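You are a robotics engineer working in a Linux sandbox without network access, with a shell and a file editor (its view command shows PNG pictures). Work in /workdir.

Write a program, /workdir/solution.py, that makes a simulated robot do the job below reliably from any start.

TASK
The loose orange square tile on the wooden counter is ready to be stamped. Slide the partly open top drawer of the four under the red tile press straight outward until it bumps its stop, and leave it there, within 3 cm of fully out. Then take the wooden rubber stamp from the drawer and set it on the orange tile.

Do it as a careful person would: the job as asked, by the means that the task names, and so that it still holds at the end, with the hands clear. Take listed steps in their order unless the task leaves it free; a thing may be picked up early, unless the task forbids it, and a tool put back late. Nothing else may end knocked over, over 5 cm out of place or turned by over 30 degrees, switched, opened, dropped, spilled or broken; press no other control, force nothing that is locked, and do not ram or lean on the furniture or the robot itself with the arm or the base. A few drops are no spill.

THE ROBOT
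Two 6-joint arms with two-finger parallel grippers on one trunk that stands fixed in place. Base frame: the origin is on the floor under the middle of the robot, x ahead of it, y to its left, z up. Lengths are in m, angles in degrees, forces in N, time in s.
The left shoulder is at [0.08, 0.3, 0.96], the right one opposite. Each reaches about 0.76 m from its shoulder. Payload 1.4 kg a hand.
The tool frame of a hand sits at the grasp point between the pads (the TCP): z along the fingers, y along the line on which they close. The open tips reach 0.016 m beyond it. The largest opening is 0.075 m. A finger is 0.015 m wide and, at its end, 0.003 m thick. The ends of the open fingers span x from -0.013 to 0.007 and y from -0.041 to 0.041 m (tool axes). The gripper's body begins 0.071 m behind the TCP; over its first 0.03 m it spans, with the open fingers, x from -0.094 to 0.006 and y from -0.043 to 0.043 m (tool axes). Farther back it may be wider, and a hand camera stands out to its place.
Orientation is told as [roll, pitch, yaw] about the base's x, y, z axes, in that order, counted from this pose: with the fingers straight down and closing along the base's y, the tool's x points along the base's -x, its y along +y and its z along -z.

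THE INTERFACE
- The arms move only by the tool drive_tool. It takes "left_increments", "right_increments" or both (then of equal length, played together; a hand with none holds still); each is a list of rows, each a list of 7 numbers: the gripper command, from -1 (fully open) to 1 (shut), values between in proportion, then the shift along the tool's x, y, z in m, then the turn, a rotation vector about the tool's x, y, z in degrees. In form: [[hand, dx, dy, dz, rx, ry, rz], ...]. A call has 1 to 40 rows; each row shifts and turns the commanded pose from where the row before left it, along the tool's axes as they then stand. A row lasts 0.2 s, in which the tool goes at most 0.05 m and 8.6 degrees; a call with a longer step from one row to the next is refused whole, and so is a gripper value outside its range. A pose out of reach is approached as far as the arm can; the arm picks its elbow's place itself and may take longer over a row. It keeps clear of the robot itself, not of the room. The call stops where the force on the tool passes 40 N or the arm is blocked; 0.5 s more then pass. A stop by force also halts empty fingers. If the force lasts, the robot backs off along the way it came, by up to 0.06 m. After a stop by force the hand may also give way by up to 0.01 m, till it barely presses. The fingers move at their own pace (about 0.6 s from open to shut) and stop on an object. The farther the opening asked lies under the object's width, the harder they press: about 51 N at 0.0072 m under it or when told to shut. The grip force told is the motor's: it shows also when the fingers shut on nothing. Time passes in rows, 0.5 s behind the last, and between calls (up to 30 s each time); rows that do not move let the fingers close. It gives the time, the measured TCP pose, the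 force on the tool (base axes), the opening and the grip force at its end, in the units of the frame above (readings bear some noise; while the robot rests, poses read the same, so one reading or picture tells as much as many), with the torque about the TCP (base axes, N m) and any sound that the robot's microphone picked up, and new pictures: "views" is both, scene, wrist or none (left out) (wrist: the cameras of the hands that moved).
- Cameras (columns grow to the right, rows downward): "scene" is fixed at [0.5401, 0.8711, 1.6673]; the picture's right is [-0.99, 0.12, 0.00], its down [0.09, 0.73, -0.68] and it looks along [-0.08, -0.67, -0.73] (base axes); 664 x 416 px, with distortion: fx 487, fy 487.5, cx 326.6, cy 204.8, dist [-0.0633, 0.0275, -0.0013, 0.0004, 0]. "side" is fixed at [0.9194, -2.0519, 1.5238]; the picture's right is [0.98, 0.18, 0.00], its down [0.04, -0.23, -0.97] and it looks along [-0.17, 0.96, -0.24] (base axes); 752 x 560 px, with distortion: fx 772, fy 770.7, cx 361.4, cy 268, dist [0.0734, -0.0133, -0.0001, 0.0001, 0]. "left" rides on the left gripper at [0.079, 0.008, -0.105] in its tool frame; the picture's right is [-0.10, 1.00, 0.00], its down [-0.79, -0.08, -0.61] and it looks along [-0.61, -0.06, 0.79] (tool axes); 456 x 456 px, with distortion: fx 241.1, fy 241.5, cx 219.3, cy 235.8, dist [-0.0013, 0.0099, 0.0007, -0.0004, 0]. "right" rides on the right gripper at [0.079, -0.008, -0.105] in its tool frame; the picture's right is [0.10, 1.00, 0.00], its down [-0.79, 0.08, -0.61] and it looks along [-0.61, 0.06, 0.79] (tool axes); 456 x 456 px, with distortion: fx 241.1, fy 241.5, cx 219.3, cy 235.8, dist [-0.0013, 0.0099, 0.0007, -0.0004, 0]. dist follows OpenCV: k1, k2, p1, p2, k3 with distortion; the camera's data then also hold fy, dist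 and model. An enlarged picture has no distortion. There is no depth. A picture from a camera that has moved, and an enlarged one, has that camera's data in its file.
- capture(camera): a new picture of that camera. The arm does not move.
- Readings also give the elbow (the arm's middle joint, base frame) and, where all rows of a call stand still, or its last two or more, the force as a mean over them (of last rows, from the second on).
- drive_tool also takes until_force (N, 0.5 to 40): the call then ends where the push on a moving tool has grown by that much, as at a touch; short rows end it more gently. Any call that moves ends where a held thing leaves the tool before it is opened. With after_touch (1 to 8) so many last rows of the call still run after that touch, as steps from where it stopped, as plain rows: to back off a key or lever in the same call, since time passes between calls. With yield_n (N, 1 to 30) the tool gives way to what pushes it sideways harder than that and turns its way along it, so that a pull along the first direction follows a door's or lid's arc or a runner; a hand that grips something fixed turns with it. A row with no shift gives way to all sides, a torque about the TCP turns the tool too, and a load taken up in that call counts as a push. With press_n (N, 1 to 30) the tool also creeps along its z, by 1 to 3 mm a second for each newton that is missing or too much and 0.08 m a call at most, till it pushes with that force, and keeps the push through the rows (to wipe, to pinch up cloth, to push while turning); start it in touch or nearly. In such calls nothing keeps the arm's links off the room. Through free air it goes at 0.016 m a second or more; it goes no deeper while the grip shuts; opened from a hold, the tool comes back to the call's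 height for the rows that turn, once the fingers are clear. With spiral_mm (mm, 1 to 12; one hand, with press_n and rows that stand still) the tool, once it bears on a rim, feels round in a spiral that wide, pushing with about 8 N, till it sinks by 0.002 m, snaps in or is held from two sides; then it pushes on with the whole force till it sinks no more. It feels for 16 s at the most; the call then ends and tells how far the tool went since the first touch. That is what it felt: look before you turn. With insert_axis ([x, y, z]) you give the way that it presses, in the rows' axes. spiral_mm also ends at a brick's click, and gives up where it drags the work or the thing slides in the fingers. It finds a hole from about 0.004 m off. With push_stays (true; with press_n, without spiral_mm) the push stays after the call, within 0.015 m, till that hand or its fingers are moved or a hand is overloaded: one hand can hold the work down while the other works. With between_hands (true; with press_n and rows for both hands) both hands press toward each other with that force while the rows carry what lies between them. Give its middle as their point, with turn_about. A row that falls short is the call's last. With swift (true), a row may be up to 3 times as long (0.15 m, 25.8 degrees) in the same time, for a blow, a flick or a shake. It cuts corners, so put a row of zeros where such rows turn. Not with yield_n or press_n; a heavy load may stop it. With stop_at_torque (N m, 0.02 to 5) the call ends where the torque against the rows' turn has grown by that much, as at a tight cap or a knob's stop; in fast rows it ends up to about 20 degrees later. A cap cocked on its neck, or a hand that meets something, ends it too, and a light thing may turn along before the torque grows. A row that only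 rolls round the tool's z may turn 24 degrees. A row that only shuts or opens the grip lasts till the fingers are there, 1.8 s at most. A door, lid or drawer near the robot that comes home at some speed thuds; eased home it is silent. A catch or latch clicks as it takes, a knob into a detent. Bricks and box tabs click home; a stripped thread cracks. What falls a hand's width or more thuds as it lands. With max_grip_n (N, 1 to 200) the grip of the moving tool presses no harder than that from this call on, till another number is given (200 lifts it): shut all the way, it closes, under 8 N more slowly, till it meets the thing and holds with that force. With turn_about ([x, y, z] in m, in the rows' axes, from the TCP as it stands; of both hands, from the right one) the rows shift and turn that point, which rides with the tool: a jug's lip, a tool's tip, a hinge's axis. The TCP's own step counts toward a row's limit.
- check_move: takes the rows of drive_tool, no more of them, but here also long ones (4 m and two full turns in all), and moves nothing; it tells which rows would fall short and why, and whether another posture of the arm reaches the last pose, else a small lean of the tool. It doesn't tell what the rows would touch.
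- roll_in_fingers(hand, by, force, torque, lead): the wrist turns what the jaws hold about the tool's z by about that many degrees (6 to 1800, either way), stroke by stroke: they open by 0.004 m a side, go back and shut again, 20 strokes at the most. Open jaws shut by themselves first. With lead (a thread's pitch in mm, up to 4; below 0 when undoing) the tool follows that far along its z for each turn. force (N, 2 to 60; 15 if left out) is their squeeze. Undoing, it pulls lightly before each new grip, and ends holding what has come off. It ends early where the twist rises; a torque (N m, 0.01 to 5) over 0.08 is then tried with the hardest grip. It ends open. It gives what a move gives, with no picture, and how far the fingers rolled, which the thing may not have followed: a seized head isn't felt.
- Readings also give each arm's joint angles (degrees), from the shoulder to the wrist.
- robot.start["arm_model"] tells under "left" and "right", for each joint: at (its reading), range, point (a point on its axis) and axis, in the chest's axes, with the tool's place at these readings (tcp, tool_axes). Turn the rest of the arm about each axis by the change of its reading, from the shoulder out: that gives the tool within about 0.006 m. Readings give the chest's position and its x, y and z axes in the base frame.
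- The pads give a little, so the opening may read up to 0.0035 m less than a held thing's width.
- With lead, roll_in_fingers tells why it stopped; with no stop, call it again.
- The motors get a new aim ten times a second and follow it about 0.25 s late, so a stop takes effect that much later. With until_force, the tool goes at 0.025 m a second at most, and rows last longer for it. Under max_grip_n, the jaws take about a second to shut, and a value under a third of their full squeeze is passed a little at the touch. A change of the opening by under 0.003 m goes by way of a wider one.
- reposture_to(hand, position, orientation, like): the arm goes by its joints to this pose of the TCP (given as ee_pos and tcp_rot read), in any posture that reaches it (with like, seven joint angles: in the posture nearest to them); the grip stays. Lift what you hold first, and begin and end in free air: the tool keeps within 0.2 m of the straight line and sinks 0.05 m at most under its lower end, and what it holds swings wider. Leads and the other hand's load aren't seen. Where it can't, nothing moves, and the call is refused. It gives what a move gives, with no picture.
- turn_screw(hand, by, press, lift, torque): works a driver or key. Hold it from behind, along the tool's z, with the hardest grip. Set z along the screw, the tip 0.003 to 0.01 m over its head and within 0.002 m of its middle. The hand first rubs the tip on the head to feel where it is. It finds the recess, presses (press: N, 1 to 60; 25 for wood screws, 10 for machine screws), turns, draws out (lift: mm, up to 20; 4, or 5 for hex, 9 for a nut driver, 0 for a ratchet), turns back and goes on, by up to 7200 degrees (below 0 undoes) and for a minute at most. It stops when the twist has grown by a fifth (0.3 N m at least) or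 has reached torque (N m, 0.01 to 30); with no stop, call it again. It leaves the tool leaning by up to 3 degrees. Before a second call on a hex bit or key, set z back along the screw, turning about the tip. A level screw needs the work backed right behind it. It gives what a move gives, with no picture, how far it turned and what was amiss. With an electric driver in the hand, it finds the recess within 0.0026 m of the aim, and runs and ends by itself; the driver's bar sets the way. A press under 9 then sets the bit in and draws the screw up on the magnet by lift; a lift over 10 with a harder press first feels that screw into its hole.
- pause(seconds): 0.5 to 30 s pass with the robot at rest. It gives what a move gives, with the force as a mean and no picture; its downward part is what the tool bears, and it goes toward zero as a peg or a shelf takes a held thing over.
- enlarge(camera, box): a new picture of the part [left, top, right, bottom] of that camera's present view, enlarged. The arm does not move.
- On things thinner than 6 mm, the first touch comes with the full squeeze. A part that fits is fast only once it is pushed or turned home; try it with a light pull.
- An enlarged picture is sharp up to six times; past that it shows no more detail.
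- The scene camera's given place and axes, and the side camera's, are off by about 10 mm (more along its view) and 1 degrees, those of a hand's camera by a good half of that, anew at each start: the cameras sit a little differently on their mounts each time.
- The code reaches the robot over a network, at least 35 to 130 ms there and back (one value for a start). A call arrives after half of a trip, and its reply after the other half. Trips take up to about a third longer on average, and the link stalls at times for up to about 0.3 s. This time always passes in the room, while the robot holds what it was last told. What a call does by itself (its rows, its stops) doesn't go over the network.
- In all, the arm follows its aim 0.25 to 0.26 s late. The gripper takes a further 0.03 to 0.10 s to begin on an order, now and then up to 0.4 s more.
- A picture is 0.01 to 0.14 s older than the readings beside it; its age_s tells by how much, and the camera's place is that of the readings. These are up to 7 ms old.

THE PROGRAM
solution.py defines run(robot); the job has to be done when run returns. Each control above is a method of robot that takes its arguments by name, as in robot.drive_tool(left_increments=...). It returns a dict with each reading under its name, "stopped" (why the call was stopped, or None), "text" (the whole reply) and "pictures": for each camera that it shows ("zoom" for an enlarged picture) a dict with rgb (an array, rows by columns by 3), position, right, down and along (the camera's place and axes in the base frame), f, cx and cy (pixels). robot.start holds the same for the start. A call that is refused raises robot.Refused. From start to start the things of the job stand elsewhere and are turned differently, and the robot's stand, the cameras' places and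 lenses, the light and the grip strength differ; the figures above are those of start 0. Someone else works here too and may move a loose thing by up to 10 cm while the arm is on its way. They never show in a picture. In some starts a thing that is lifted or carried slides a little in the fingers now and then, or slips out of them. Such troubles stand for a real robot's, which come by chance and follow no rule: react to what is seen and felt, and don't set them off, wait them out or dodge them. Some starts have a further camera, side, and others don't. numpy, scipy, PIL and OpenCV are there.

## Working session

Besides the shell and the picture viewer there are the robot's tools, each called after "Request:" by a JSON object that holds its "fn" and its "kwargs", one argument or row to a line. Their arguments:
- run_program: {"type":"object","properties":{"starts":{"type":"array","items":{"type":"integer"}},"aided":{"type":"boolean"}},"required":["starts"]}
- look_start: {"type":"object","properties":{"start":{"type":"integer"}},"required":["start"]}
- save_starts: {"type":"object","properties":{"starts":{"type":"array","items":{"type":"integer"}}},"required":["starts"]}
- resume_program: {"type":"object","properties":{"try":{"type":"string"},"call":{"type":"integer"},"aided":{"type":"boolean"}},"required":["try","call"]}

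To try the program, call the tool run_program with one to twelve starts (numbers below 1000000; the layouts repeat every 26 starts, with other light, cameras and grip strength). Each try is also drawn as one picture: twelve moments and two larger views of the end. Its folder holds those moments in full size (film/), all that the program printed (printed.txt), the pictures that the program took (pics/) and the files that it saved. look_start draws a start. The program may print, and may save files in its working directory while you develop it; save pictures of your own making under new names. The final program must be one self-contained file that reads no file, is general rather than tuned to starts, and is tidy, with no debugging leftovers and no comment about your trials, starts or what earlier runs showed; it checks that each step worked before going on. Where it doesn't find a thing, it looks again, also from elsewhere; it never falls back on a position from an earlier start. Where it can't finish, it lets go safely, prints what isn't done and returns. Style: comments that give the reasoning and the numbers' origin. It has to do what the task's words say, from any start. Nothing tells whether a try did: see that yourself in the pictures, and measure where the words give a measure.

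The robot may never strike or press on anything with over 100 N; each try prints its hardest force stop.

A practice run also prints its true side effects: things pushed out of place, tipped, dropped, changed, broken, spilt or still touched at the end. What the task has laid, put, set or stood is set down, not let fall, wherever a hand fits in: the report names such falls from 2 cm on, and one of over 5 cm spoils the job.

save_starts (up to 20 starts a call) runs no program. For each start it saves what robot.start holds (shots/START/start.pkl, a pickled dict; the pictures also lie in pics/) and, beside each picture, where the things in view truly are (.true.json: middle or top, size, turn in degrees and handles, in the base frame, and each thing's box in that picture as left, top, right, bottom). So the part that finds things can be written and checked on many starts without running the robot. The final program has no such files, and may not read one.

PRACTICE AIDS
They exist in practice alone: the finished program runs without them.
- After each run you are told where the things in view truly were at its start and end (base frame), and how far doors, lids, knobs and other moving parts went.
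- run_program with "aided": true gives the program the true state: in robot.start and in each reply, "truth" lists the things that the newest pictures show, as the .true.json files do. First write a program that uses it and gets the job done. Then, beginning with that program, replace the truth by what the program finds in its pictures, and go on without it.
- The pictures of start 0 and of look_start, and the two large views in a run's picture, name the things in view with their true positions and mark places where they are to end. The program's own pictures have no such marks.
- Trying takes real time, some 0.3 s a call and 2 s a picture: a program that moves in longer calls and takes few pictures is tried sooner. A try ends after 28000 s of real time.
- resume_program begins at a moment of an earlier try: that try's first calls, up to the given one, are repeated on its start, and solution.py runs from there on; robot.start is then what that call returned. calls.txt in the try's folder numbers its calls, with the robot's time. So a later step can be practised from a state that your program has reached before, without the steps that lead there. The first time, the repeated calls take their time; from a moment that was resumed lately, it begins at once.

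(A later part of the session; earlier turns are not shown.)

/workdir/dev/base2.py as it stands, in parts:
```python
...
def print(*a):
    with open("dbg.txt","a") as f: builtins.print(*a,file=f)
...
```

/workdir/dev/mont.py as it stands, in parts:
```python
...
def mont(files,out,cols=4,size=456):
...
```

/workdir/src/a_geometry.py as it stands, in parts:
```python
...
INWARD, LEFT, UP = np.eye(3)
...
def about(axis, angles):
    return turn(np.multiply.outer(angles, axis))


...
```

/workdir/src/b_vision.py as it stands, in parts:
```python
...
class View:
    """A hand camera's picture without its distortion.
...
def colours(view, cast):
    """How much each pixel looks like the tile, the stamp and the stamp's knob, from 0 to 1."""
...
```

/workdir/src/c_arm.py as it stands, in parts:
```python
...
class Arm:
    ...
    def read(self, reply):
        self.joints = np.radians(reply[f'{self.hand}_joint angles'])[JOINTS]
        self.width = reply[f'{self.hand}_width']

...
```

```bash
cd /workdir && cat src/c_arm.py src/d_plan.py
```

```text
# -------------------------------------------------------------------------------------------- arms

JOINTS = [0, 1, 3, 4, 5, 6]     # the third of the seven readings belongs to no joint
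FULL_WIDTH = 0.075
# Friction leaves the joints 0.15, 0.8, 0.4, 0.4, 0.3 and 0.3 degrees behind their command, as
# measured in free moves. Three quarters of that is commanded ahead, which can't overshoot.
LAG = 0.75 * np.radians([0.15, 0.8, 0.4, 0.4, 0.3, 0.3])
# The usual size of an arm's errors, from many pictures: six joint offsets, a turn of the camera on
# the hand and a shift of the whole arm.
USUAL_ERRORS = np.r_[np.radians([0.7, 0.3, 0.2, 2.2, 1.8, 2.4, 0.4, 0.4, 0.2]), [0.006] * 3]


def angle_about(axis, start, end):
    return np.arctan2(np.cross(start, end) @ axis,
                      (start * end).sum(-1) - (start @ axis) * (end @ axis))


class Chain:
    """An arm's kinematics as the robot tells them, in the base frame, for many poses at once."""

    def __init__(self, start, hand):
        model = start['arm_model'][hand]
        chest, place = np.array(start['chest axes']).T, np.array(start['chest position'])
        self.zero = np.radians(model['at'])[JOINTS]
        self.low, self.high = np.radians(model['range'])[JOINTS].T
        self.points = np.array(model['point'])[JOINTS] @ chest.T + place
        self.axes = unit(np.array(model['axis'])[JOINTS] @ chest.T)
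        self.tcp = chest @ model['tcp'] + place
        self.tool = turn(turn_of(chest @ np.array(model['tool_axes']).T))
        last, along = self.points[5], self.axes[5]
        self.wrist = last + along * ((self.points[4] - last) @ along)

    def forward(self, joints):
        """The tool's position and axes, and where the joints are."""
        axes, shift, places = np.eye(3), np.zeros(joints.shape[:-1] + (3,)), []
        for i, point in enumerate(self.points):
            places.append(axes @ point + shift)
            axes = axes @ about(self.axes[i], joints[..., i] - self.zero[i])
            shift = places[-1] - axes @ point
        return axes @ self.tcp + shift, axes @ self.tool, np.stack(places, -2)

    def inverse(self, position, axes):
        """Joint angles with the elbow up; a pose too far off gets a straight arm.

        The first joint turns the arm's plane toward the wrist, three parallel joints work in that
        plane, and the last two, whose axes meet at the wrist, swing and roll the tool.
        """
        foot, shoulder, elbow, forearm = self.points[:4]
        across = self.axes[1]
        wrist = position + axes @ (self.tool.T @ (self.wrist - self.tcp)) - foot
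        first = angle_about(self.axes[0], self.wrist - foot, wrist)
        back = about(self.axes[0], -first)
        wrist, axes = rotate(back, wrist) + foot, back @ axes
        pitch = angle_about(across, self.wrist - forearm, axes[..., 2])
        reach = wrist - about(across, pitch) @ (self.wrist - forearm) - shoulder
        upper, lower = elbow - shoulder, forearm - elbow
        cosine = length(reach) ** 2 - upper @ upper - lower @ lower
        cosine = np.clip(cosine / (2 * length(upper) * length(lower)), -1, 1)
        bend = np.arccos(cosine) - angle_about(across, upper, lower)
        lift = angle_about(across, upper + about(across, bend) @ lower, reach)
        axes = about(across, -pitch) @ axes
        swing = angle_about(self.axes[4], self.tool[:, 2], axes[..., 2])
        axes = about(self.axes[4], -swing) @ axes
        roll = angle_about(self.axes[5], self.tool[:, 0], axes[..., 0])
        joints = self.zero + np.stack([first, lift, bend, pitch - lift - bend, swing, roll], -1)
        return (joints + np.pi) % (2 * np.pi) - np.pi

    def margin(self, joints):
        """Degrees to the nearest joint limit. An elbow under 20 degrees adds next to no reach."""
        room = np.degrees(np.minimum(joints - self.low, self.high - joints).min(-1))
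        return np.minimum(room, np.degrees(joints[..., 2]) - 20)


class Arm:
    """One arm with its calibration. Until the furniture is found, poses are in the base frame."""

    def __init__(self, robot, hand):
        self.robot, self.hand = robot, hand
        self.chain = Chain(robot.start, hand)
        self.sightings = []                     # (joint readings, true position, true axes)
        self.set_errors(np.zeros(3), np.zeros(12))
        self.cast = None
        self.load = None                        # the stamp's pose in the tool frame while it is held
        self.grip = -1.0
        self.leaning = np.zeros(6)              # the way each joint last moved
        self.read(robot.start)
        picture = robot.start['pictures'][hand]
        self.first_view = View(picture, self.width)
        tool = Rotation.from_euler('xyz', robot.start[f'{hand}_tcp_rot'], degrees=True).as_matrix()
        tool = tool @ np.diag([-1, 1, -1])
        self.mount = np.subtract(picture['position'], robot.start[f'{hand}_ee_pos']) @ tool
        self.mount_axes = turn(turn_of(
            tool.T @ np.c_[picture['right'], picture['down'], picture['along']]))

    def read(self, reply):
        self.joints = np.radians(reply[f'{self.hand}_joint angles'])[JOINTS]
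        self.width = reply[f'{self.hand}_width']

    def set_errors(self, stand, errors):
        """stand is the robot's x, y and yaw before the furniture; errors are as in USUAL_ERRORS."""
        self.errors = errors
        self.offsets, self.twist = errors[:6], turn(errors[6:9])
        self.base_axes, self.base = about(UP, stand[2]), np.r_[stand[:2], 0] + errors[9:]

    def pose(self, joints=None):
        """Where the tool truly is at these readings, or now."""
        joints = self.joints if joints is None else joints
        position, axes, _ = self.chain.forward(joints + self.offsets)
        return position @ self.base_axes.T + self.base, self.base_axes @ axes @ self.twist

    def solve(self, position, axes):
        """The readings at which the tool truly has this pose."""
        return self.chain.inverse((position - self.base) @ self.base_axes,
                                  self.base_axes.T @ axes @ self.twist.T) - self.offsets

    def bearing(self, point):
        """The azimuth (degrees) in which a point lies from the shoulder."""
        x, y, _ = point - self.base - self.base_axes @ self.chain.points[1]
        return np.degrees(np.arctan2(y, x))

    def clearance(self, joints, boxes, width=FULL_WIDTH, load=None):
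        """For each row of joints, the least distance of forearm, hand and load from the boxes."""
        fingers = both_fingers(FINGER, width).reshape(-1, 3)
        points = [fingers, PALM] + ([STAMP_POINTS @ load[1].T + load[0]] if load else [])
        points = np.vstack([*points, HAND_BALLS[:, :3]])
        radii = np.r_[np.zeros(len(points) - len(HAND_BALLS)), HAND_BALLS[:, 3], [0.042] * 5]
        radii[:len(fingers)][fingers[:, 2] > -0.005] = -0.007      # the tips have to get close
        gaps = []
        for part in np.array_split(joints, len(joints) // 500 + 1):
            position, axes = self.pose(part)
            places = self.chain.forward(part + self.offsets)[2] @ self.base_axes.T + self.base
            # The forearm, and the wrist's motor, which stands out beyond its joint.
            wrist = position + axes @ (self.chain.tool.T @ (self.chain.wrist - self.chain.tcp))
            links = np.stack([*np.linspace(places[:, 2], places[:, 3], 4),
                              1.5 * places[:, 4] - 0.5 * wrist], 1)
            body = np.hstack([position[:, None] + points @ axes.transpose(0, 2, 1), links])
            body = body.astype(np.float32)
            gaps.append(np.min([(box_distance(body, box) - radii).min(1) for box in boxes], 0))
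        return np.concatenate(gaps)

    def drive(self, rows, **options):
        """Play rows of (shift, turn in degrees). Returns why they were stopped, or None."""
        rows = [[self.grip, *map(float, row)] for row in rows]
        for first in range(0, len(rows), 40):
            reply = self.robot.drive_tool(**{f'{self.hand}_increments': rows[first:first + 40]},
                                          views='none', **options)
            self.read(reply)
            if reply['stopped']:
                return reply['stopped']
        return None

    def follow(self, path, step=0.035):
        """Move through rows of joints, easing in and out, by at most step a row.

        The increments are counted from where the arm is and not from its last command, so that
        each move takes out the error which the one before has left.
        """
        path = np.vstack([self.joints, np.clip(path, self.chain.low, self.chain.high)])
        changes = np.diff(path, axis=0)
        knots = np.r_[0, np.cumsum(length(changes) + 1e-9)]
        for count in range(2, 400):
            marks = knots[-1] * (1 - np.cos(np.linspace(0, np.pi, count + 1))) / 2
            joints = np.array([np.interp(marks, knots, column) for column in path.T]).T
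            position, axes, _ = self.chain.forward(joints)
            if (length(np.diff(position, axis=0)).max() < step
                    and length(turn_of(axes[1:] @ axes[:-1].transpose(0, 2, 1))).max() < 3 * step):
                break
        # The lead changes sides within 0.15 degrees of a joint's turning back.
        leanings = [self.leaning]
        for change in np.diff(joints, axis=0):
            leanings.append(np.clip(leanings[-1] + np.clip(change / 0.0013, -1, 1), -1, 1))
        position, axes, _ = self.chain.forward(joints + LAG * np.array(leanings))
        inverse = axes[:-1].transpose(0, 2, 1)
        self.leaning = leanings[-1]
        return self.drive(np.c_[rotate(inverse, np.diff(position, axis=0)),
                                np.degrees(turn_of(inverse @ axes[1:]))])

    def straight(self, position, axes, start=None):
        """Rows of joints, a centimetre or so apart, on the straight way to a pose."""
        start = start or self.pose()
        swing = turn_of(axes @ start[1].T)
        count = int(max(length(position - start[0]) / 0.012, length(swing) / 0.06)) + 1
        shares = np.arange(1, count + 1)[:, None] / count
        return self.solve(start[0] + shares * (position - start[0]), turn(shares * swing) @ start[1])

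    def settle(self, position, axes, tolerance, step=0.012):
        """Go straight to a pose nearby and correct until the tool is within tolerance of it."""
        for _ in range(6):
            stopped = self.follow(self.straight(position, axes), step)
            if stopped or length(self.pose()[0] - position) < tolerance:
                return stopped
        return None

    def slide(self, shift, step, **options):
        """Shift the tool in equal rows with no lead, as the calls that work by force expect."""
        count, before = int(length(shift) / step) + 1, self.joints
        stopped = self.drive([[*(shift @ self.pose()[1] / count), 0, 0, 0]] * count, **options)
        self.leaning = np.clip(self.leaning + (self.joints - before) / 0.0013, -1, 1)
        return stopped

    def open_to(self, width):
        """Set the fingers' opening; at 0 they shut with their full force."""
        self.grip = 1 - 2 * width / FULL_WIDTH
        self.drive(np.zeros((3, 6)))

    def picture(self):
        """What the hand's camera shows, with the camera's pose as the calibration expects it."""
        view = View(self.robot.capture(camera=self.hand)['pictures'][self.hand], self.width)
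        position, axes = self.pose()
        view.eye, view.axes = position + axes @ self.mount, axes @ self.mount_axes
        return view


def calibrate(arms, stand):
    """Fit the robot's stand and the arms' errors to the sightings. Returns the stand."""
    def misfit(x):
        misses = [x[3:] / np.tile(USUAL_ERRORS, len(arms))]
        for arm, errors in zip(arms, x[3:].reshape(len(arms), -1)):
            arm.set_errors(x[:3], errors)
            if arm.sightings:
                joints, positions, axes = map(np.array, zip(*arm.sightings))
                position, turned = arm.pose(joints)
                # Sightings agree with such a model to about 2 mm and 0.25 degrees.
                misses += [(position - positions).ravel() / 0.002,
                           turn_of(turned @ axes.transpose(0, 2, 1)).ravel() / 0.0044]
        return np.concatenate(misses)

    x = least_squares(misfit, np.concatenate([stand, *(arm.errors for arm in arms)]),
                      loss='soft_l1', f_scale=2, x_scale=0.01, max_nfev=12).x
    misfit(x)
    # What is left over at the newest sighting is taken out too: the next move starts there.
    for arm in arms:
        if arm.sightings:
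            joints, position, axes = arm.sightings[-1]
            arm.base = arm.base + position - arm.pose(joints)[0]
            arm.twist = arm.twist @ arm.pose(joints)[1].T @ axes
    return x[:3]


# ---------------------------------------------------------------------------------------- planning

PINCH = np.array([-0.003, 0, 0.004])    # the middle of the pads, in the tool frame
KNOB_WIDTH = 0.05       # fingers this far apart pass the knob by 12 mm and stay slim
BAR_WIDTH = 0.056       # and this far apart they pass the handle, but not the one below
STAND_OFF = 0.06        # a grip is approached, and left, along the fingers over this distance
HOVER = 0.03            # the stamp is carried this high over the tile


def obstacles(opening, tile):
    boxes = [*furniture_boxes(opening), *PRESS_PARTS]
    if tile:
        half = TILE_SIDE / 2 * np.abs(tile[1][0]).sum()
        boxes.append([*(tile[0][:2, None] + [-half, half]), (COUNTER_Z, TILE_Z)])
    return np.array(boxes)


def between(*stops):
    """Rows of joints at most 3 degrees apart through these rows."""
    return np.vstack([np.linspace(a, b, int(np.abs(b - a).max() / 0.05) + 2)
                      for a, b in zip(stops, stops[1:])])


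def plan_route(arm, goal, boxes):
    """A clear way in the joints to goal: direct if that will do, else by one or two stops."""
    def gaps(path):
        return arm.clearance(path, boxes, arm.width, arm.load)

    needed = min(0.025, gaps(np.array([arm.joints, goal])).min() - 0.003)
    position, axes = arm.pose()
    back = arm.solve(position - 0.05 * axes[:, 2] + 0.03 * UP, axes)
    chance = np.random.default_rng(0)
    detours = (arm.joints + goal) / 2 + chance.normal(0, 0.3, (300, 6)) * chance.random((300, 1))
    detours = detours[(arm.chain.margin(detours) > 2)]
    detours = detours[gaps(detours) > 0.04]
    detours = detours[np.argsort(length(detours - arm.joints) + length(detours - goal))][:40]
    for stops in [[], [back], *([*first, stop] for stop in detours for first in ([], [back]))]:
        path = np.clip(between(arm.joints, *stops, goal), arm.chain.low, arm.chain.high)
        if gaps(path).min() > needed:
            return path
    return None


def viewpoints(arm, target, boxes):
    """Rows of joints from which the camera sees target, the best first, each well apart."""
    azimuth, dip, distance = grid(steps(75, 15), np.arange(35, 86, 10), [0.24, 0.3, 0.36, 0.44]).T
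    axes = pointing(arm.bearing(target) + azimuth, dip)
    # The part of the picture that the fingers leave free is centred 15 degrees off the tool's z.
    sight = axes @ [-np.sin(np.radians(15)), 0, np.cos(np.radians(15))]
    eyes = target - distance[:, None] * sight
    joints = arm.solve(eyes - axes @ arm.mount, axes)
    usable = (arm.chain.margin(joints) > 4) & ~hidden(target + 0.01 * UP, eyes, boxes)
    usable[usable] = arm.clearance(joints[usable], boxes, arm.width, arm.load) > 0.04
    cost = np.abs(azimuth) / 30 + np.abs(dip - 65) / 15 + np.abs(distance - 0.3) / 0.06
    while usable.any():
        best = np.where(usable, cost, np.inf).argmin()
        yield joints[best]
        usable &= length(eyes - eyes[best]) > 0.13


def plan_pull(arm, opening, boxes):
    """The tool's axes and the place along the bar that keep the whole pull well in reach.

    The fingers close across the bar. Returns them with the bar's y, or None.
    """
    dip, skew, roll, y = grid(np.arange(15, 41, 5), steps(20, 10), [90, -90], steps(0.04, 0.02)).T
    axes = pointing(0, dip, roll) @ about(LEFT, np.radians(skew))
    stroke = np.linspace(opening - 0.01, TRAVEL + 0.02, 6)[:, None, None]
    bar = np.c_[0 * y, y, 0 * y + HANDLE_Z] - stroke * INWARD
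    joints = arm.solve((bar - axes @ PINCH).reshape(-1, 3), np.tile(axes, (len(stroke), 1, 1)))
    joints = joints.reshape(len(stroke), -1, 6)
    margin = arm.chain.margin(joints).min(0)
    margin[np.abs(np.diff(joints, axis=0)).max((0, 2)) > 1.5] = -1      # a joint would wrap round
    usable = (margin > 3) & (arm.clearance(joints[1], boxes[:len(FIXED_BOXES)], BAR_WIDTH) > 0.02)
    if not usable.any():
        return None
    merit = np.minimum(margin, 20) - 0.2 * np.abs(skew) - 0.1 * np.abs(dip - 25) - 50 * np.abs(y)
    best = np.where(usable, merit, -np.inf).argmax()
    return axes[best], y[best]


def knob_grip(stamp, axes):
    """Where the tool, with these axes, holds the stamp by the widest part of its knob."""
    return stamp[0] + stamp[1] @ KNOB - axes @ PINCH


def lifted(position, axes):
    """The stamp leaves the way the hand came, which is known to be clear, and a little higher."""
    return position - 0.03 * axes[:, 2] + 0.008 * UP, axes


def holding(load, foot, stamp_axes):
    """The tool's pose that gives the held stamp this pose."""
    axes = stamp_axes @ load[1].T
    return foot - axes @ load[0], axes


def plan_set_down(arm, start, load, spot, boxes):
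    """The turns of the upright stamp with which it can be set on spot and left, the best first."""
    stamp_axes = about(UP, np.radians(np.arange(0, 360, 5)))
    position, axes = holding(load, spot, stamp_axes)
    joints = [arm.solve(position + shift, axes)
              for shift in (0, HOVER * UP, -STAND_OFF * axes[..., 2])]
    margin = np.min([arm.chain.margin(one) for one in joints], 0)
    usable = np.flatnonzero(margin > 2)
    if not len(usable):
        return []
    gap = np.min([arm.clearance(one[usable], boxes, KNOB_WIDTH) for one in joints], 0)
    merit = 500 * np.minimum(gap, 0.03) + np.minimum(margin[usable], 10)
    merit -= 4 * length(joints[1][usable] - start)
    order = np.argsort(-merit)
    return list(stamp_axes[usable[order][gap[order] > 0.01]])


def plan_carry(arm, start, load, spot, boxes):
    """A way from the joints start to just over spot. Returns it with the stamp's axes, or None.

    The stamp comes out from under the counter first, then rises, and crosses the counter low. So
    it is never far over the drawer or the counter, and never over the floor.
    """
    position, axes = arm.pose(start)
    foot, stamp_axes = position + axes @ load[0], axes @ load[1]
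    needed = min(0.012, arm.clearance(start[None], boxes, 2 * KNOB_RADIUS, load)[0] - 0.003)
    for goal_axes in plan_set_down(arm, start, load, spot, boxes)[:6]:
        hover = holding(load, spot + HOVER * UP, goal_axes)
        swing = turn_of(goal_axes @ stamp_axes.T)
        for out, share, extra in grid([0.07, 0.11, 0.15], [0.6, 0.2, 1], [0, 0.03]):
            rising = foot[2] < spot[2] - 0.05
            front = np.r_[min(foot[0], -out) if rising else foot[0], foot[1:]]
            above = np.r_[front[:2], max(spot[2] + HOVER, foot[2]) + extra]
            if rising:
                above[1] += share * (np.clip(spot[1], -0.16, 0.16) - foot[1])
            stops = [holding(load, front, stamp_axes),
                     holding(load, above, turn(share * swing) @ stamp_axes), hover]
            stops = np.clip([arm.solve(*stop) for stop in stops],
                            arm.chain.low + 0.02, arm.chain.high - 0.02)
            path = between(start, *stops)
            # The stamp is never tipped by more than it has to be to stand it up.
            tilt = np.arccos(np.clip((arm.pose(path)[1] @ load[1])[:, 2, 2], -1, 1))
            if (tilt.max() < tilt[0] + 0.4
                    and arm.clearance(path, boxes, 2 * KNOB_RADIUS, load).min() > needed):
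                return path, goal_axes
    return None


def knob_grips(arm, stamp, boxes):
    """Tool axes with which the knob can be approached and gripped, the best first.

    The gripper's body stands out 94 mm on one side and the camera 100 mm on the other. Under the
    counter's edge that often leaves only grips with the camera on top and the fingers closing on
    a slant, so all directions are tried.
    """
    grips = pointing(*grid(np.arange(0, 360, 5), np.arange(20, 86, 5), np.arange(0, 360, 7.5)).T)
    slant = np.degrees(np.arcsin(np.abs(grips[:, 2, 1])))
    axes, slant = stamp[1] @ grips[slant < 35], slant[slant < 35]
    position = knob_grip(stamp, axes)
    joints = [arm.solve(position - back * axes[..., 2], axes) for back in (0, STAND_OFF)]
    margin = np.min([arm.chain.margin(one) for one in joints], 0)
    usable = np.flatnonzero((margin > 2) & (length(joints[0] - joints[1]) < 1.5))
    if not len(usable):
        return []
    gap = np.min([arm.clearance(one[usable], boxes, KNOB_WIDTH) for one in joints], 0)
    # A millimetre of room, up to 22, is worth as much as 2.5 degrees less slant.
    merit = 1000 * np.minimum(gap, 0.022) + 0.5 * np.minimum(margin[usable], 10) - 0.4 * slant[usable]
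    order = np.argsort(-merit)
    return axes[usable[order][gap[order] > 0.006]]


def plan_grip(arm, stamp, spot, boxes):
    """The best tool axes on the knob from which the stamp can be stood on spot, or None."""
    tried = set()
    for axes in knob_grips(arm, stamp, boxes):
        position = knob_grip(stamp, axes)
        load = (stamp[0] - position) @ axes, axes.T @ stamp[1]
        # Grips that differ only by a turn about the knob are all set down the same way.
        kind = tuple(np.round(load[1][:, 2], 2))
        if kind not in tried:
            tried.add(kind)
            if plan_carry(arm, arm.solve(*lifted(position, axes)), load, spot, boxes):
                return axes
    return None
```

```bash
cd /workdir && cat src/e_job.py dev/tail.py build.sh; ls dev runs | head -150
```

```text
# ----------------------------------------------------------------------------------------- the job

CLEAR_FIT = 0.33        # edges that lie right have a mean strength of 0.45 or more, others 0.2
SMALL_TURNS = turn(grid(*[steps(0.04, 0.01)] * 3))
LARGE_TURNS = turn(grid(*[steps(0.16, 0.027)] * 3))      # an uncalibrated hand can be 7 degrees off


class Job:
    def __init__(self, robot):
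        self.left, self.right = self.arms = Arm(robot, 'left'), Arm(robot, 'right')
        self.stand = None           # the robot's x, y and yaw, once the furniture is found
        self.opening = TRAVEL / 4   # a partly open drawer, until it is measured
        self.bumped = False
        self.tile = self.stamp = None

    @property
    def boxes(self):
        return obstacles(self.opening, self.tile)

    # ------------------------------------------------------------------------------------ looking

    def note(self, arm, view):
        """Add the hand's pose, as this view shows it, to the calibration."""
        axes = view.axes @ arm.mount_axes.T
        arm.sightings.append((arm.joints, view.eye - axes @ arm.mount, axes))
        self.stand = calibrate(self.arms, self.stand)

    def look(self, arm, measure=False):
        """Take a picture and find the camera's pose in it; with measure, the drawer's opening too.

        A picture with too few edges in it keeps the pose that the calibration expects.
        """
        view = arm.picture()
        view.mask_hand(arm.mount, arm.mount_axes)
        expected = view.eye, view.axes
        if arm.sightings:
            view.axes = room_axes(view, view.axes, SMALL_TURNS, 0.015)
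        else:
            view.axes = room_axes(view, view.axes, LARGE_TURNS, 0.06)
            view.eye = search_eye(view, [view.eye])[1]
        view.opening = None
        if measure and fit_edges(view, FIXED_EDGES, furniture_boxes(self.opening), 0.006) > CLEAR_FIT:
            view.opening = find_opening(view, np.arange(0, TRAVEL + 0.03, 0.002))
            self.opening = self.opening if view.opening is None else view.opening
        boxes = furniture_boxes(self.opening)
        if fit_edges(view, furniture_edges(self.opening), boxes, 0.006) > CLEAR_FIT:
            self.note(arm, view)
        else:
            view.eye, view.axes = expected
        if arm.cast is None:
            arm.cast = colour_cast(view, boxes)
        view.cast = np.zeros(2) if arm.cast is None else arm.cast
        return view

    def go(self, arm, goal):
        """Move by a clear way to the joints goal. Returns whether the arm got there."""
        path = plan_route(arm, goal, self.boxes)
        return path is not None and not arm.follow(path)

    def views_of(self, arm, targets, rounds=3, **options):
        """Pictures of each target in turn, each round from elsewhere."""
        places = [viewpoints(arm, np.array(target), self.boxes) for target in targets]
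        for _ in range(rounds):
            for place in places:
                goal = next(place, None)
                if goal is not None and self.go(arm, goal):
                    yield self.look(arm, **options)

    def find_furniture(self):
        """Raise both hands and look ahead, then further to either side, till the drawers show."""
        for arm in self.arms:
            position, axes = arm.pose()
            # Straight up and a little back: the hands start level with the counter.
            arm.follow(arm.straight(position + [-0.03, 0, 0.12], axes))
        for side in (0, 25, -25, -50):
            # The left camera looks down on a counter; the right one, lower, across at its front.
            self.left.follow(self.left.solve(np.array([0.42, 0.3, 1.1]), pointing(side - 5, 52)))
            self.right.follow(self.right.solve(np.array([0.42, -0.2, 1]), pointing(side + 35, 48)))
            for arm in self.arms:
                arm.mount = find_mount([arm.first_view, arm.picture()], arm.mount, arm.mount_axes)
            if any(self.recognise(arm) for arm in (self.right, self.left)):
                return
        raise Unfinished('the drawers under the press were not found')

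    def recognise(self, arm):
        """Search this hand's picture for the furniture, wherever it stands and however turned."""
        view = arm.picture()
        view.mask_hand(arm.mount, arm.mount_axes)
        eye, axes = view.eye, view.axes
        tilts = turn(grid(steps(0.135, 0.027), steps(0.135, 0.027), [0]))
        turns = about(UP, steps(np.pi / 4, 0.027))[:, None] @ tilts
        upright = room_axes(view, axes, turns.reshape(-1, 3, 3), np.inf)
        # Edges fix the turn only up to quarter turns; the camera faces the front in two of them.
        cells = grid(np.arange(-0.85, -0.1, 0.1), np.arange(-0.65, 0.7, 0.1), [eye[2]])
        found = []
        for view.axes in about(UP, np.arange(4) * np.pi / 2) @ upright:
            if view.axes[0, 2] > 0:
                found.append((*search_eye(view, cells), view.axes))
        _, view.eye, view.axes = max(found, key=lambda one: one[0])
        if fit_edges(view, FIXED_EDGES, furniture_boxes(self.opening), 0.006) < CLEAR_FIT:
            return False
        yaw = turn_of(view.axes @ axes.T)[2]
        self.stand = np.r_[(view.eye - about(UP, yaw) @ eye)[:2], yaw]
        self.note(arm, view)
        return True

    def measure_drawer(self):
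        """Measure the opening with the right camera, from where it is or else from elsewhere."""
        if self.look(self.right, measure=True).opening is None:
            front = [(FACE_X - self.opening, 0, HANDLE_Z + 0.08)]
            if all(view.opening is None for view in self.views_of(self.right, front, measure=True)):
                raise Unfinished('the top drawer was not found')

    def spot_tile(self, view):
        tile = find_tile(view, view.cast, furniture_boxes(self.opening))
        self.tile = tile or self.tile
        return tile is not None

    def spot_stamp(self, view):
        stamp = find_stamp(view, view.cast, self.opening, self.tile)
        self.stamp = stamp or self.stamp
        return stamp is not None

    def seek_tile(self):
        """Look where the tile was last seen, then along the counter."""
        targets = [self.tile[0]] if self.tile else []
        targets += [(0.12, y, TILE_Z) for y in (0.18, -0.05)] + [(0.3, 0.2, TILE_Z)]
        if not any(self.spot_tile(view) for view in self.views_of(self.left, targets)):
            raise Unfinished('the orange tile was not found')

    def seek_stamp(self):
        """Look where the stamp was last seen, then all over the drawer and on the counter."""
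        targets = [self.stamp[0] + 0.02 * UP] if self.stamp else []
        targets += [(x, y, FLOOR_Z + 0.02) for x in (-0.06, -0.25) for y in (0.1, -0.1)]
        targets += [(0.1, y, TILE_Z) for y in (0.2, -0.05)]
        for view in self.views_of(self.left, targets):
            self.spot_tile(view)
            if self.spot_stamp(view):
                return
        raise Unfinished('the stamp was not found')

    # --------------------------------------------------------------------------------- the drawer

    def open_drawer(self):
        for _ in range(4):
            if self.grip_handle():
                self.pull()
            self.leave_handle()
            self.measure_drawer()
            if self.bumped and self.opening > TRAVEL - 0.015:
                return
        raise Unfinished('the drawer did not come out to its stop')

    def grip_handle(self):
        arm = self.right
        plan = plan_pull(arm, self.opening, self.boxes)
        if plan is None:
            raise Unfinished("the drawer's handle is out of reach")
        axes, y = plan

        def short_of_bar(distance):
            return [-self.opening, y, HANDLE_Z] - axes @ (PINCH + distance * UP)

        arm.open_to(BAR_WIDTH)
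        if not self.go(arm, arm.solve(short_of_bar(0.13), axes)):
            return False
        self.look(arm, measure=True)
        if arm.settle(short_of_bar(STAND_OFF), axes, 0.01, 0.025):
            return False
        self.look(arm)
        if arm.settle(short_of_bar(0.02), axes, 0.006) or arm.settle(short_of_bar(0), axes, 0.003):
            return False
        arm.open_to(0)
        return 0.007 < arm.width < 0.018        # the bar is 12 mm thick

    def pull(self):
        """Pull briskly, giving way sideways, to 25 mm short of the stop; then creep up to it."""
        arm = self.right
        start = arm.pose()[0][0] + self.opening
        if TRAVEL - self.opening > 0.03:
            arm.slide((self.opening + 0.025 - TRAVEL) * INWARD, 0.015, yield_n=8)
        for _ in range(4):
            self.opening = start - arm.pose()[0][0]
            if self.opening < TRAVEL - 0.06 or arm.width < 0.007:
                return
            # 15 N is more than the runners and the joints' friction take.
            stopped = arm.slide(-0.04 * INWARD, 0.002, until_force=15)
            self.opening = start - arm.pose()[0][0]
            if stopped and arm.width > 0.007 and self.opening > TRAVEL - 0.01:
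                self.bumped = True
                return

    def leave_handle(self):
        """Let go, back off and rest the right hand by its shoulder, looking into the drawer."""
        arm = self.right
        arm.open_to(BAR_WIDTH)
        position, axes = arm.pose()
        clear = position - 0.045 * axes[:, 2]
        arm.follow(np.vstack([arm.straight(clear, axes),
                              arm.straight(clear + 0.12 * UP, axes, (clear, axes))]), 0.025)
        arm.grip = -1.0
        rest = arm.base + arm.base_axes @ (arm.chain.points[1] + [0.28, -0.03, 0.12])
        x, y, _ = -self.opening / 3 * INWARD - rest
        if not self.go(arm, arm.solve(rest, pointing(np.degrees(np.arctan2(y, x)) - 15, 55))):
            raise Unfinished('the right hand could not leave the drawer')

    # ---------------------------------------------------------------------------------- the stamp

    def stamp_is_set(self):
        """Standing, with its whole foot on the tile."""
        foot, axes = self.stamp
        return (axes[2, 2] > 0.9 and abs(foot[2] - TILE_Z) < 0.015
                and min(inside_tile(foot + axes @ corner, self.tile) for corner in STAMP_BLOCK) > 0)

    def move_stamp(self):
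        self.spot_stamp(self.look(self.right))
        if self.tile is None:
            self.seek_tile()
        for _ in range(8):
            self.seek_stamp()
            if self.stamp_is_set():
                return
            if self.pick_up():
                self.set_down()
            self.leave_stamp()
        raise Unfinished('the stamp could not be set on the tile')

    def pick_up(self):
        """Close in on the knob with a look at each stage: the stamp may have been moved."""
        arm = self.left
        arm.open_to(KNOB_WIDTH)
        for _ in range(4):
            planned = self.stamp
            axes = plan_grip(arm, planned, self.tile[0], self.boxes)
            if axes is None:
                raise Unfinished('the stamp is out of reach')
            if not self.go(arm, arm.solve(knob_grip(planned, axes) - STAND_OFF * axes[:, 2], axes)):
                return False
            for distance in (0.03, 0):
                if not self.spot_stamp(self.look(arm)):
                    return False
                if length(knob_grip(self.stamp, axes) - knob_grip(planned, axes)) > 0.012:
                    break
                target = knob_grip(self.stamp, axes) - distance * axes[:, 2]
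                if arm.settle(target, axes, 0.002 + distance / 15):
                    return False
            else:
                return self.take_knob()
        return False

    def take_knob(self):
        arm = self.left
        position, axes = arm.pose()
        arm.open_to(0)
        if not 0.015 < arm.width < 0.034:
            return False
        arm.load = (self.stamp[0] - position) @ axes, axes.T @ self.stamp[1]
        arm.follow(arm.straight(*lifted(position, axes)), 0.01)
        return self.check_load()

    def check_load(self):
        """Whether the stamp is still held; if so, measure how it sits in the fingers."""
        arm = self.left
        position, axes = arm.pose()
        self.stamp = position + axes @ arm.load[0], axes @ arm.load[1]
        if arm.width < 0.008:
            arm.load = None
            return False
        view = self.look(arm)
        self.spot_tile(view)
        position, axes = arm.pose()
        foot, stamp_axes = position + axes @ arm.load[0], axes @ arm.load[1]
        knob = foot + stamp_axes @ KNOB
        match = StampMatch(view, view.cast, knob - stamp_axes @ KNOB / 2,
                           furniture_boxes(self.opening), foot[2] - 0.02)
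        # It slides along the pads, and swings about the line on which they close.
        swung = about(axes[:, 1], np.radians([0, -25, 25])) @ stamp_axes
        overlap, seen = max((match.fit(knob - one @ KNOB, one, [0.006] * 3 + [0.3] * 3)
                             for one in swung), key=lambda one: one[0])
        if overlap > 0.6:
            self.stamp = seen
            arm.load = (seen[0] - position) @ axes, axes.T @ seen[1]
        return True

    def set_down(self):
        """Carry the stamp over the tile, look again at both, and lower it till it stands."""
        arm = self.left
        for _ in range(5):
            plan = plan_carry(arm, arm.joints, arm.load, self.tile[0], self.boxes)
            if plan is None:
                raise Unfinished('there is no way to the tile with the stamp')
            arm.follow(plan[0], 0.025)
            if not self.check_load():
                return
            foot, axes = self.stamp
            if length(foot - self.tile[0] - HOVER * UP) < 0.02 and axes[2, 2] > np.cos(0.1):
                break
        self.lower(self.tile[0])

    def lower(self, spot):
        """Stand the held stamp on spot, which is just below it."""
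        arm = self.left
        stamp_axes = arm.pose()[1] @ arm.load[1]
        position, axes = holding(arm.load, spot, turn(np.cross(stamp_axes[:, 2], UP)) @ stamp_axes)
        arm.settle(position + 0.022 * UP, axes, 0.004)
        arm.follow(arm.straight(position + 0.01 * UP, axes), 0.006)
        # Friction can pass for a touch, so only a hand that gets no lower has touched.
        for _ in range(5):
            height = arm.pose()[0][2]
            arm.slide(-max(height - position[2] + 0.004, 0.005) * UP, 0.002, until_force=10)
            if arm.width < 0.008 or arm.pose()[0][2] > height - 0.0015:
                break
        self.stamp = spot, stamp_axes

    def leave_stamp(self):
        """Open the left hand and draw it back along the fingers."""
        arm = self.left
        arm.load = None
        arm.open_to(KNOB_WIDTH)
        position, axes = arm.pose()
        arm.follow(arm.straight(position - STAND_OFF * axes[:, 2], axes), 0.012)
        arm.grip = -1.0

    def run(self):
        self.find_furniture()
        self.measure_drawer()
        self.spot_tile(self.look(self.left))
        self.open_drawer()
        self.move_stamp()


def run(robot):
    job = Job(robot)
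    try:
        job.run()
        print('The drawer is out at its stop and the stamp stands on the tile.')
    except (Unfinished, robot.Refused) as trouble:
        print(f'Not done: {trouble}.')


# ---- development hooks
import pickle as _pk, time as _tm, functools as _ft, traceback as _tb
np.set_printoptions(precision=3,suppress=True,linewidth=220)
_LOG=[]; _T=[0.]; _depth=[0]; _TRUE={}
def _dbg(*a):
    with open('dbg.txt','a') as f: print('%5.1f'%_T[0],' '*_depth[0],*a,file=f)
class _Rob:
    def __init__(s,r): s.r=r; s.start=r.start; s.Refused=r.Refused; s.n=0; s.see(r.start)
    def see(s,r):
        t=r.get('truth',[]); t=t['things'] if isinstance(t,dict) else t
        for x in t: _TRUE[x['name']]=x
        if 'o' not in _TRUE and 'top counter drawer' in _TRUE:
            d=_TRUE['top counter drawer']; _TRUE['o']=np.array([*(np.array(d['handles'][0][:2])+d['now']*2**-.5),0])
    def __getattr__(s,k):
        def f(**kw):
            r=getattr(s.r,k)(**kw); s.n+=1; _T[0]=r.get('time_s',_T[0]); s.see(r); s.last=r if k!='capture' else getattr(s,'last',None)
            if r.get('stopped'): _dbg('STOP call',s.n,r['stopped'][:150],[r[h+'_force'] for h in('left','right') if h+'_increments' in kw])
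            if 'sound' in r['text'] or 'heard' in r['text']: _dbg('SOUND',[l for l in r['text'].split('\n') if 'sound' in l or 'heard' in l])
            return r
        return f
_C45=about(UP,np.pi/4)
def _true(name):
    x=_TRUE.get(name)
    return '' if x is None or 'o' not in _TRUE else 'TRUE %s yaw %s tilt %s'%((np.array(x['centre'])-_TRUE['o'])@_C45,x['yaw']-45,x['tilt'])
def _ang(R):
    az=np.degrees(np.arctan2(R[1,2],R[0,2])); dip=np.degrees(-np.arcsin(R[2,2])); r=np.degrees(turn_of(pointing(az,dip).T@R)[2]); return 'az %.0f dip %.0f roll %.0f slant %.0f'%(az,dip,r,np.degrees(np.arcsin(R[2,1])))
def _st(p): return None if p is None else 'mid %s tilt %.0f yaw %.0f'%(p[0]+p[1][:,2]*.0355,np.degrees(np.arccos(min(1,p[1][2,2]))),np.degrees(np.arctan2(p[1][1,0],p[1][0,0])))
def _wrap(owner,name,say,before=False):
    f=owner[name] if isinstance(owner,dict) else getattr(owner,name)
    def g(*a,**k):
        if before: _dbg('>',name); _depth[0]+=1
        t=_tm.process_time()
        try: r=f(*a,**k)
        finally: _depth[0]-=before
        s=say(r,*a,**k); t=_tm.process_time()-t
        if s is not None: _dbg(name,s,'(%.1fs)'%t if t>1 else '')
        return r
    owner.__setitem__(name,g) if isinstance(owner,dict) else setattr(owner,name,g)
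_G=globals(); _S={}
_wrap(_G,'fit_edges',lambda r,*a,**k:_S.__setitem__('fit',r))
_wrap(StampMatch,'fit',lambda r,*a,**k:_S.__setitem__('ov',max(_S.get('ov',0),r[0])))
_pic=Arm.picture
def _picture(s):
    v=_pic(s); v.exp=(v.eye,v.axes); v.call=s.robot.n; return v
Arm.picture=_picture
def _look(v,job,arm,**k):
    _LOG.append(dict(call=v.call,hand=arm.hand,view={a:b for a,b in vars(v).items()},opening=job.opening,tile=job.tile,stamp=job.stamp,load=arm.load,pose=arm.pose(),true=dict(_TRUE),mount=(arm.mount,arm.mount_axes)))
    return '%s #%d fit %.2f d %s mm %.1f deg op %s'%(arm.hand[0],v.call,_S['fit'],((v.eye-v.exp[0])*1000).round().astype(int),np.degrees(length(turn_of(v.axes@v.exp[1].T))),'%.3f'%v.opening if v.opening is not None else '')
_wrap(Job,'look',_look)
_wrap(Job,'recognise',lambda r,j,a:'%s %s fit %.2f'%(r,j.stand,_S['fit']))
_wrap(Job,'spot_stamp',lambda r,j,v:'%s ov %.2f %s %s'%(r,_S.pop('ov',0),_st(j.stamp) if r else '',_true('rubber stamp')))
_wrap(Job,'spot_tile',lambda r,j,v:'%s %s'%(j.tile[0],_true('terracotta tile')) if r else 'no')
_wrap(Job,'check_load',lambda r,j:'%s w %.4f ov %.2f %s %s'%(r,j.left.width,_S.pop('ov',0),_st(j.stamp),_true('rubber stamp')))
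_wrap(Job,'go',lambda r,j,a,g:None if r else 'FAILED')
_wrap(_G,'plan_pull',lambda r,*a:r and '%s y %.2f'%(_ang(r[0]),r[1]))
_wrap(_G,'plan_grip',lambda r,a,s,sp,b,**k:'None' if r is None else '%s gap %.3f q %s'%(_ang(r),a.clearance(a.solve(knob_grip(s,r),r)[None],b,KNOB_WIDTH)[0],np.degrees(a.solve(knob_grip(s,r),r)).round()))
_wrap(Arm,'settle',lambda r,a,p,R,*x:'%s err %s mm %.1f deg'%(a.hand[0],((a.pose()[0]-p)*1000).round(1),np.degrees(length(turn_of(a.pose()[1]@R.T)))))
_wrap(Arm,'slide',lambda r,a,s,*x,**k:'%s %s -> %s F %s'%(a.hand[0],s,a.pose()[0],a.robot.last[a.hand+'_force']))
_wrap(Arm,'open_to',lambda r,a,w:'%s %.4f at %s %s'%(a.hand[0],a.width,a.pose()[0],_ang(a.pose()[1])) if w==0 else None)
for _n in ('find_furniture','grip_handle','pull','leave_handle','seek_stamp','seek_tile','pick_up','set_down','lower','leave_stamp'):
    _wrap(Job,_n,lambda r,*a,**k:None,True)
_run=run
def run(robot):
    try: _run(_Rob(robot))
    except Exception: _dbg(_tb.format_exc()); raise
    finally: _pk.dump(_LOG,open('log.pkl','wb'))
#!/bin/sh
# ./build.sh [dev]
cd /workdir; cat src/a_geometry.py src/b_vision.py src/c_arm.py src/d_plan.py src/e_job.py > solution.py
[ "$1" = dev ] && cat dev/tail.py >> solution.py
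python -m py_compile solution.py
dev:
base.py
base2.py
cam.py
data.py
e1.py
e2.py
e3.py
e4.py
e5.py
g1.py
k2.py
kin.py
lay.pkl
lay.py
m0.png
m1.png
m2.png
mont.py
p1.py
t1.py
t10.py
t11.py
t12.py
t13.py
t14.py
t2.py
t3.py
t4.py
t5.py
t6.py
t7.py
t8.py
t9.py
tab.py
tail.py
u1.py
u2.py
u3.py
u4.py
u5.py
v.png
views.pkl
views2.pkl

runs:
003_start2
004_start2
005_start0
005_start25
006_start1
006_start10
006_start11
006_start12
006_start13
006_start14
006_start15
006_start17
006_start18
006_start19
006_start3
006_start4
007_start20
007_start22
007_start23
007_start8
008_start25
009_start15
009_start25
009_start3
010_start2
010_start4
010_start9
```

```bash
cd /workdir && for s in 9 2 4; do echo == $s; tail -32 runs/010_start$s/dbg.txt | cut -c1-200; done; ls runs/010_start9 runs/010_start9/film; cat dev/mont.py
```

```text
== 9
 78.9   > lower
 82.0    settle l err [ 1.  -1.9 -0.2] mm 0.3 deg 
 85.2    STOP call 47 stopped in row 7 (left hand): the force on the tool changed by as much as was asked; the commanded pose now lies on the row's line, as far along as th [[-1.2, -0.5, 0.3]]
 85.2    slide l [-0.    -0.    -0.013] -> [0.082 0.197 0.979] F [-1.2, -0.5, 0.3] 
 86.2    STOP call 48 stopped in row 2 (left hand): the force on the tool changed by as much as was asked; the commanded pose now lies on the row's line, as far along as th [[-4.4, 0.4, -1.1]]
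 86.2    slide l [-0.    -0.    -0.005] -> [0.081 0.199 0.979] F [-4.4, 0.4, -1.1] 
 86.2  > leave_stamp
 89.7  > seek_stamp
 92.9   look l #52 fit 0.62 d [2 1 2] mm 0.5 deg op  
 92.9   spot_tile [0.085 0.2   0.921] TRUE [0.088 0.199 0.915] yaw -73.0 tilt 0 
 92.9   spot_stamp False ov 0.56  TRUE [0.089 0.2   0.956] yaw -118.0 tilt 0 
 96.7   look l #54 fit 0.59 d [ 4 -1  1] mm 0.3 deg op  
 96.7   spot_tile no 
 96.7   spot_stamp False ov 0.59  TRUE [0.089 0.2   0.956] yaw -118.0 tilt 0 
 99.8   look l #56 fit 0.65 d [-1  3 -1] mm 0.1 deg op  
 99.8   spot_tile no 
 99.8   spot_stamp False ov 0.00  TRUE [0.089 0.2   0.956] yaw -118.0 tilt 0 
103.0   look l #58 fit 0.56 d [ 3 -5  1] mm 0.2 deg op  
103.0   spot_tile no 
103.0   spot_stamp False ov 0.00  TRUE [0.089 0.2   0.956] yaw -118.0 tilt 0 
105.6   look l #60 fit 0.72 d [-1  0 -1] mm 0.4 deg op  
105.6   spot_tile no 
105.6   spot_stamp False ov 0.00  TRUE [0.089 0.2   0.956] yaw -118.0 tilt 0 
110.6   look l #62 fit 0.62 d [-4  2  0] mm 0.6 deg op  
110.6   spot_tile [0.085 0.2   0.921] TRUE [0.088 0.199 0.915] yaw -73.0 tilt 0 
110.6   spot_stamp False ov 0.58  TRUE [0.089 0.2   0.956] yaw -118.0 tilt 0 
114.0   look l #64 fit 0.66 d [ 1  3 -2] mm 0.5 deg op  
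114.0   spot_tile no 
114.0   spot_stamp False ov 0.59  TRUE [0.089 0.2   0.956] yaw -118.0 tilt 0 
118.1   look l #66 fit 0.64 d [ 0 -3  1] mm 0.4 deg op  
118.1   spot_tile [0.088 0.2   0.921] TRUE [0.088 0.199 0.915] yaw -73.0 tilt 0 
118.1   spot_stamp True ov 0.64 mid [0.088 0.202 0.957] tilt 0 yaw 57 TRUE [0.089 0.2   0.956] yaw -118.0 tilt 0 (1.1s)
== 2
 26.6  > pull
 32.0   slide r [-0.35 -0.   -0.  ] -> [-0.444 -0.021  0.795] F [3.9, 3.3, 1.0] 
 36.8   slide r [-0.04 -0.   -0.  ] -> [-0.484 -0.022  0.795] F [6.4, 4.7, -0.8] 
 38.9   STOP call 20 stopped in row 8 (right hand): the force on the tool changed by as much as was asked; the commanded pose now lies on the row's line, as far along as t [[0.5, 1.7, 2.0]]
 38.9   slide r [-0.04 -0.   -0.  ] -> [-0.483 -0.021  0.796] F [0.5, 1.7, 2.0] 
 38.9  > leave_handle
 49.4  look r #24 fit 0.61 d [ 0 -1 -2] mm 0.8 deg op 0.474 
 49.4  look r #25 fit 0.61 d [0 0 0] mm 0.0 deg op  
 49.4  spot_stamp True ov 0.85 mid [0.014 0.025 0.794] tilt 0 yaw 107 TRUE [0.009 0.024 0.795] yaw -76.0 tilt 0 
 49.4  > seek_stamp
 53.2   look l #27 fit 0.60 d [1 3 0] mm 0.4 deg op  
 53.2   spot_tile [0.045 0.148 0.921] TRUE [0.051 0.143 0.915] yaw 93.0 tilt 0 
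 53.2   spot_stamp True ov 0.90 mid [0.011 0.021 0.795] tilt 0 yaw 101 TRUE [0.009 0.024 0.795] yaw -76.0 tilt 0 
 53.2  > pick_up
 56.4   plan_grip az -19 dip 40 roll 158 slant 17 gap 0.017 q [  31.   85.   26.   39.  130. -115.] 
 64.8   look l #30 fit 0.66 d [-3  1 -1] mm 1.3 deg op  
 64.8   spot_stamp True ov 0.91 mid [0.013 0.025 0.794] tilt 1 yaw 102 TRUE [0.009 0.024 0.795] yaw -76.0 tilt 0 
 66.7   settle l err [-1.5  1.9  0.9] mm 0.6 deg 
 66.7   look l #32 fit 0.00 d [0 0 0] mm 0.0 deg op  
 66.7   spot_stamp True ov 0.90 mid [0.017 0.027 0.794] tilt 0 yaw 102 TRUE [0.009 0.024 0.795] yaw -76.0 tilt 0 
 73.9   settle l err [ 0.1 -0.5 -2.2] mm 0.7 deg 
 75.3   open_to l 0.0250 at [0.016 0.029 0.815] az -18 dip 40 roll 158 slant 17 
 77.1   look l #41 fit 0.00 d [0 0 0] mm 0.0 deg op  
 77.1   spot_tile no 
 77.1   check_load True w 0.0250 ov 0.96 mid [-0.007  0.043  0.811] tilt 4 yaw 105 TRUE [-0.011  0.037  0.814] yaw -76.0 tilt 3 
 77.1  > set_down
 83.1   look l #43 fit 0.60 d [-7 -6  6] mm 0.6 deg op  
 83.1   spot_tile no 
 83.1   check_load True w 0.0250 ov 0.65 mid [0.031 0.159 1.022] tilt 43 yaw 0 TRUE [0.036 0.138 1.   ] yaw -56.0 tilt 8 
 88.2   look l #45 fit 0.64 d [-1  2  0] mm 0.7 deg op  
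 88.2   spot_tile no 
 88.2   check_load True w 0.0249 ov 0.80 mid [0.005 0.197 1.02 ] tilt 19 yaw 3 TRUE [0.064 0.124 0.985] yaw -15.0 tilt 50 
== 4
 24.3   settle r err [-0.9  0.5 -0.8] mm 0.5 deg 
 25.3   settle r err [ 0.5  0.6 -0.9] mm 0.3 deg 
 26.9   open_to r 0.0120 at [-0.102  0.002  0.799] az -0 dip 25 roll 90 slant 65 
 26.9  > pull
 32.2   slide r [-0.35 -0.   -0.  ] -> [-0.449  0.006  0.795] F [3.6, 3.6, -0.8] 
 37.0   slide r [-0.04 -0.   -0.  ] -> [-0.482  0.006  0.796] F [10.1, 12.1, -3.8] 
 39.0   STOP call 20 stopped in row 7 (right hand): the force on the tool changed by as much as was asked; the commanded pose now lies on the row's line, as far along as t [[2.0, 1.0, 0.4]]
 39.0   slide r [-0.04 -0.   -0.  ] -> [-0.481  0.006  0.795] F [2.0, 1.0, 0.4] 
 39.0  > leave_handle
 48.8  look r #24 fit 0.63 d [ 0 -4  0] mm 0.7 deg op 0.474 
 48.8  look r #25 fit 0.63 d [0 0 0] mm 0.0 deg op  
 48.8  spot_stamp True ov 0.83 mid [0.008 0.007 0.794] tilt 0 yaw 59 TRUE [0.003 0.006 0.795] yaw -111.0 tilt 0 
 48.8  > seek_stamp
 52.9   look l #27 fit 0.62 d [2 5 0] mm 0.4 deg op  
 52.9   spot_tile no 
 52.9   spot_stamp True ov 0.91 mid [0.005 0.003 0.794] tilt 0 yaw 70 TRUE [0.003 0.006 0.795] yaw -111.0 tilt 0 
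 52.9  > pick_up
 55.8   plan_grip az -25 dip 40 roll 142 slant 28 gap 0.015 q [  27.   83.   28.   27.  123. -109.] 
 63.0   look l #30 fit 0.66 d [3 0 3] mm 0.6 deg op  
 63.0   spot_stamp True ov 0.88 mid [0.004 0.006 0.795] tilt 0 yaw 69 TRUE [0.003 0.006 0.795] yaw -111.0 tilt 0 
 65.9   settle l err [ 0.5  1.7 -0.4] mm 0.5 deg 
 65.9   look l #33 fit 0.00 d [0 0 0] mm 0.0 deg op  
 65.9   spot_stamp True ov 0.84 mid [0.008 0.008 0.795] tilt 1 yaw 70 TRUE [0.003 0.006 0.795] yaw -111.0 tilt 0 
 69.9   settle l err [ 0.2 -1.  -1.5] mm 0.2 deg 
 71.3   open_to l 0.0240 at [0.008 0.009 0.82 ] az -25 dip 39 roll 143 slant 28 
 73.1   look l #39 fit 0.00 d [0 0 0] mm 0.0 deg op  
 73.1   spot_tile no 
 73.1   check_load True w 0.0240 ov 0.95 mid [-0.018  0.019  0.821] tilt 11 yaw 70 TRUE [-0.018  0.02   0.816] yaw -113.0 tilt 12 
 73.1  > set_down
 80.7   look l #41 fit 0.60 d [-6 -6  3] mm 0.7 deg op  
 80.7   spot_tile no 
 80.7   check_load True w 0.0240 ov 0.74 mid [0.082 0.232 1.055] tilt 37 yaw 97 TRUE [0.092 0.206 0.982] yaw -93.0 tilt 1 
runs/010_start9:
calls.txt
dbg.txt
film
film.png
log.pkl
pics
printed.txt
solution.py

runs/010_start9/film:
00_0s.png
01_12s.png
02_20s.png
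03_32s.png
04_48s.png
05_55s.png
06_68s.png
07_77s.png
08_88s.png
09_100s.png
10_106s.png
11_118s.png
import cv2,numpy as np,sys,glob,os
def mont(files,out,cols=4,size=456):
    ims=[]
    for f in files:
        im=cv2.imread(f) if isinstance(f,str) else f
        s=size/max(im.shape[:2]); im=cv2.resize(im,None,fx=s,fy=s,interpolation=cv2.INTER_AREA if s<1 else cv2.INTER_CUBIC)
        c=np.zeros((size,size,3),np.uint8); c[:im.shape[0],:im.shape[1]]=im[:size,:size]
        if isinstance(f,str): cv2.putText(c,'/'.join(f.split('/')[-3::2])[:-4],(3,14),0,0.5,(0,255,0),1)
        ims.append(c)
    while len(ims)%cols: ims.append(ims[0]*0)
    cv2.imwrite(out,np.vstack([np.hstack(ims[i:i+cols]) for i in range(0,len(ims),cols)]))
if __name__=='__main__': mont(sys.argv[3:],'/workdir/dev/v.png',int(sys.argv[1]),int(sys.argv[2]))
```

```bash
cd /workdir && cat > dev/lg.py <<'EOF'
import pickle,sys,glob,numpy as np,cv2
sys.path.insert(0,'/workdir/dev')
G={}
exec(''.join(open(f'/workdir/src/{n}.py').read() for n in('a_geometry','b_vision','c_arm','d_plan')),G)
globals().update({k:v for k,v in G.items() if not k.startswith('__')})
from mont import mont
np.set_printoptions(precision=3,suppress=True,linewidth=200)
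C45=about(UP,np.pi/4)
def load(run):
    L=pickle.load(open(f'/workdir/runs/{run}/log.pkl','rb'))
    for e in L:
        v=View.__new__(View); v.__dict__.update(e['view']); e['v']=v; e['run']=run
    return {e['call']:e for e in L}
def true(e,name):
    x=e['true'].get(name)
    if x is None or 'o' not in e['true']: return None
    return (np.array(x['centre'])-e['true']['o'])@C45, x['yaw']-45, x['tilt']
def bgr(v): return np.ascontiguousarray(v.rgb[...,::-1])
EOF
cat > dev/w1.py <<'EOF'
from lg import *
ims=[]
for run,cs in (('010_start2',(43,)),('010_start4',(41,)),('010_start9',(52,54))):
    L=load(run); print(run,list(L))
    for c in cs:
        v=L[c]['v']; print(v.cast)
        t,s,k=colours(v,v.cast)
        ims+=[bgr(v),(np.dstack([t,s,k])*255).astype(np.uint8)]
mont(ims,'/workdir/dev/v.png',4,456)
EOF
cd dev && python w1.py
```

```text
010_start2 [8, 9, 12, 14, 24, 25, 27, 30, 32, 41, 43, 45]
[0.068 0.008]
010_start4 [8, 9, 12, 14, 24, 25, 27, 30, 33, 39, 41]
[ 0.046 -0.019]
010_start9 [8, 9, 12, 14, 24, 25, 27, 30, 32, 39, 41, 43, 52, 54, 56, 58, 60, 62, 64, 66]
[0.058 0.019]
[0.058 0.019]
```

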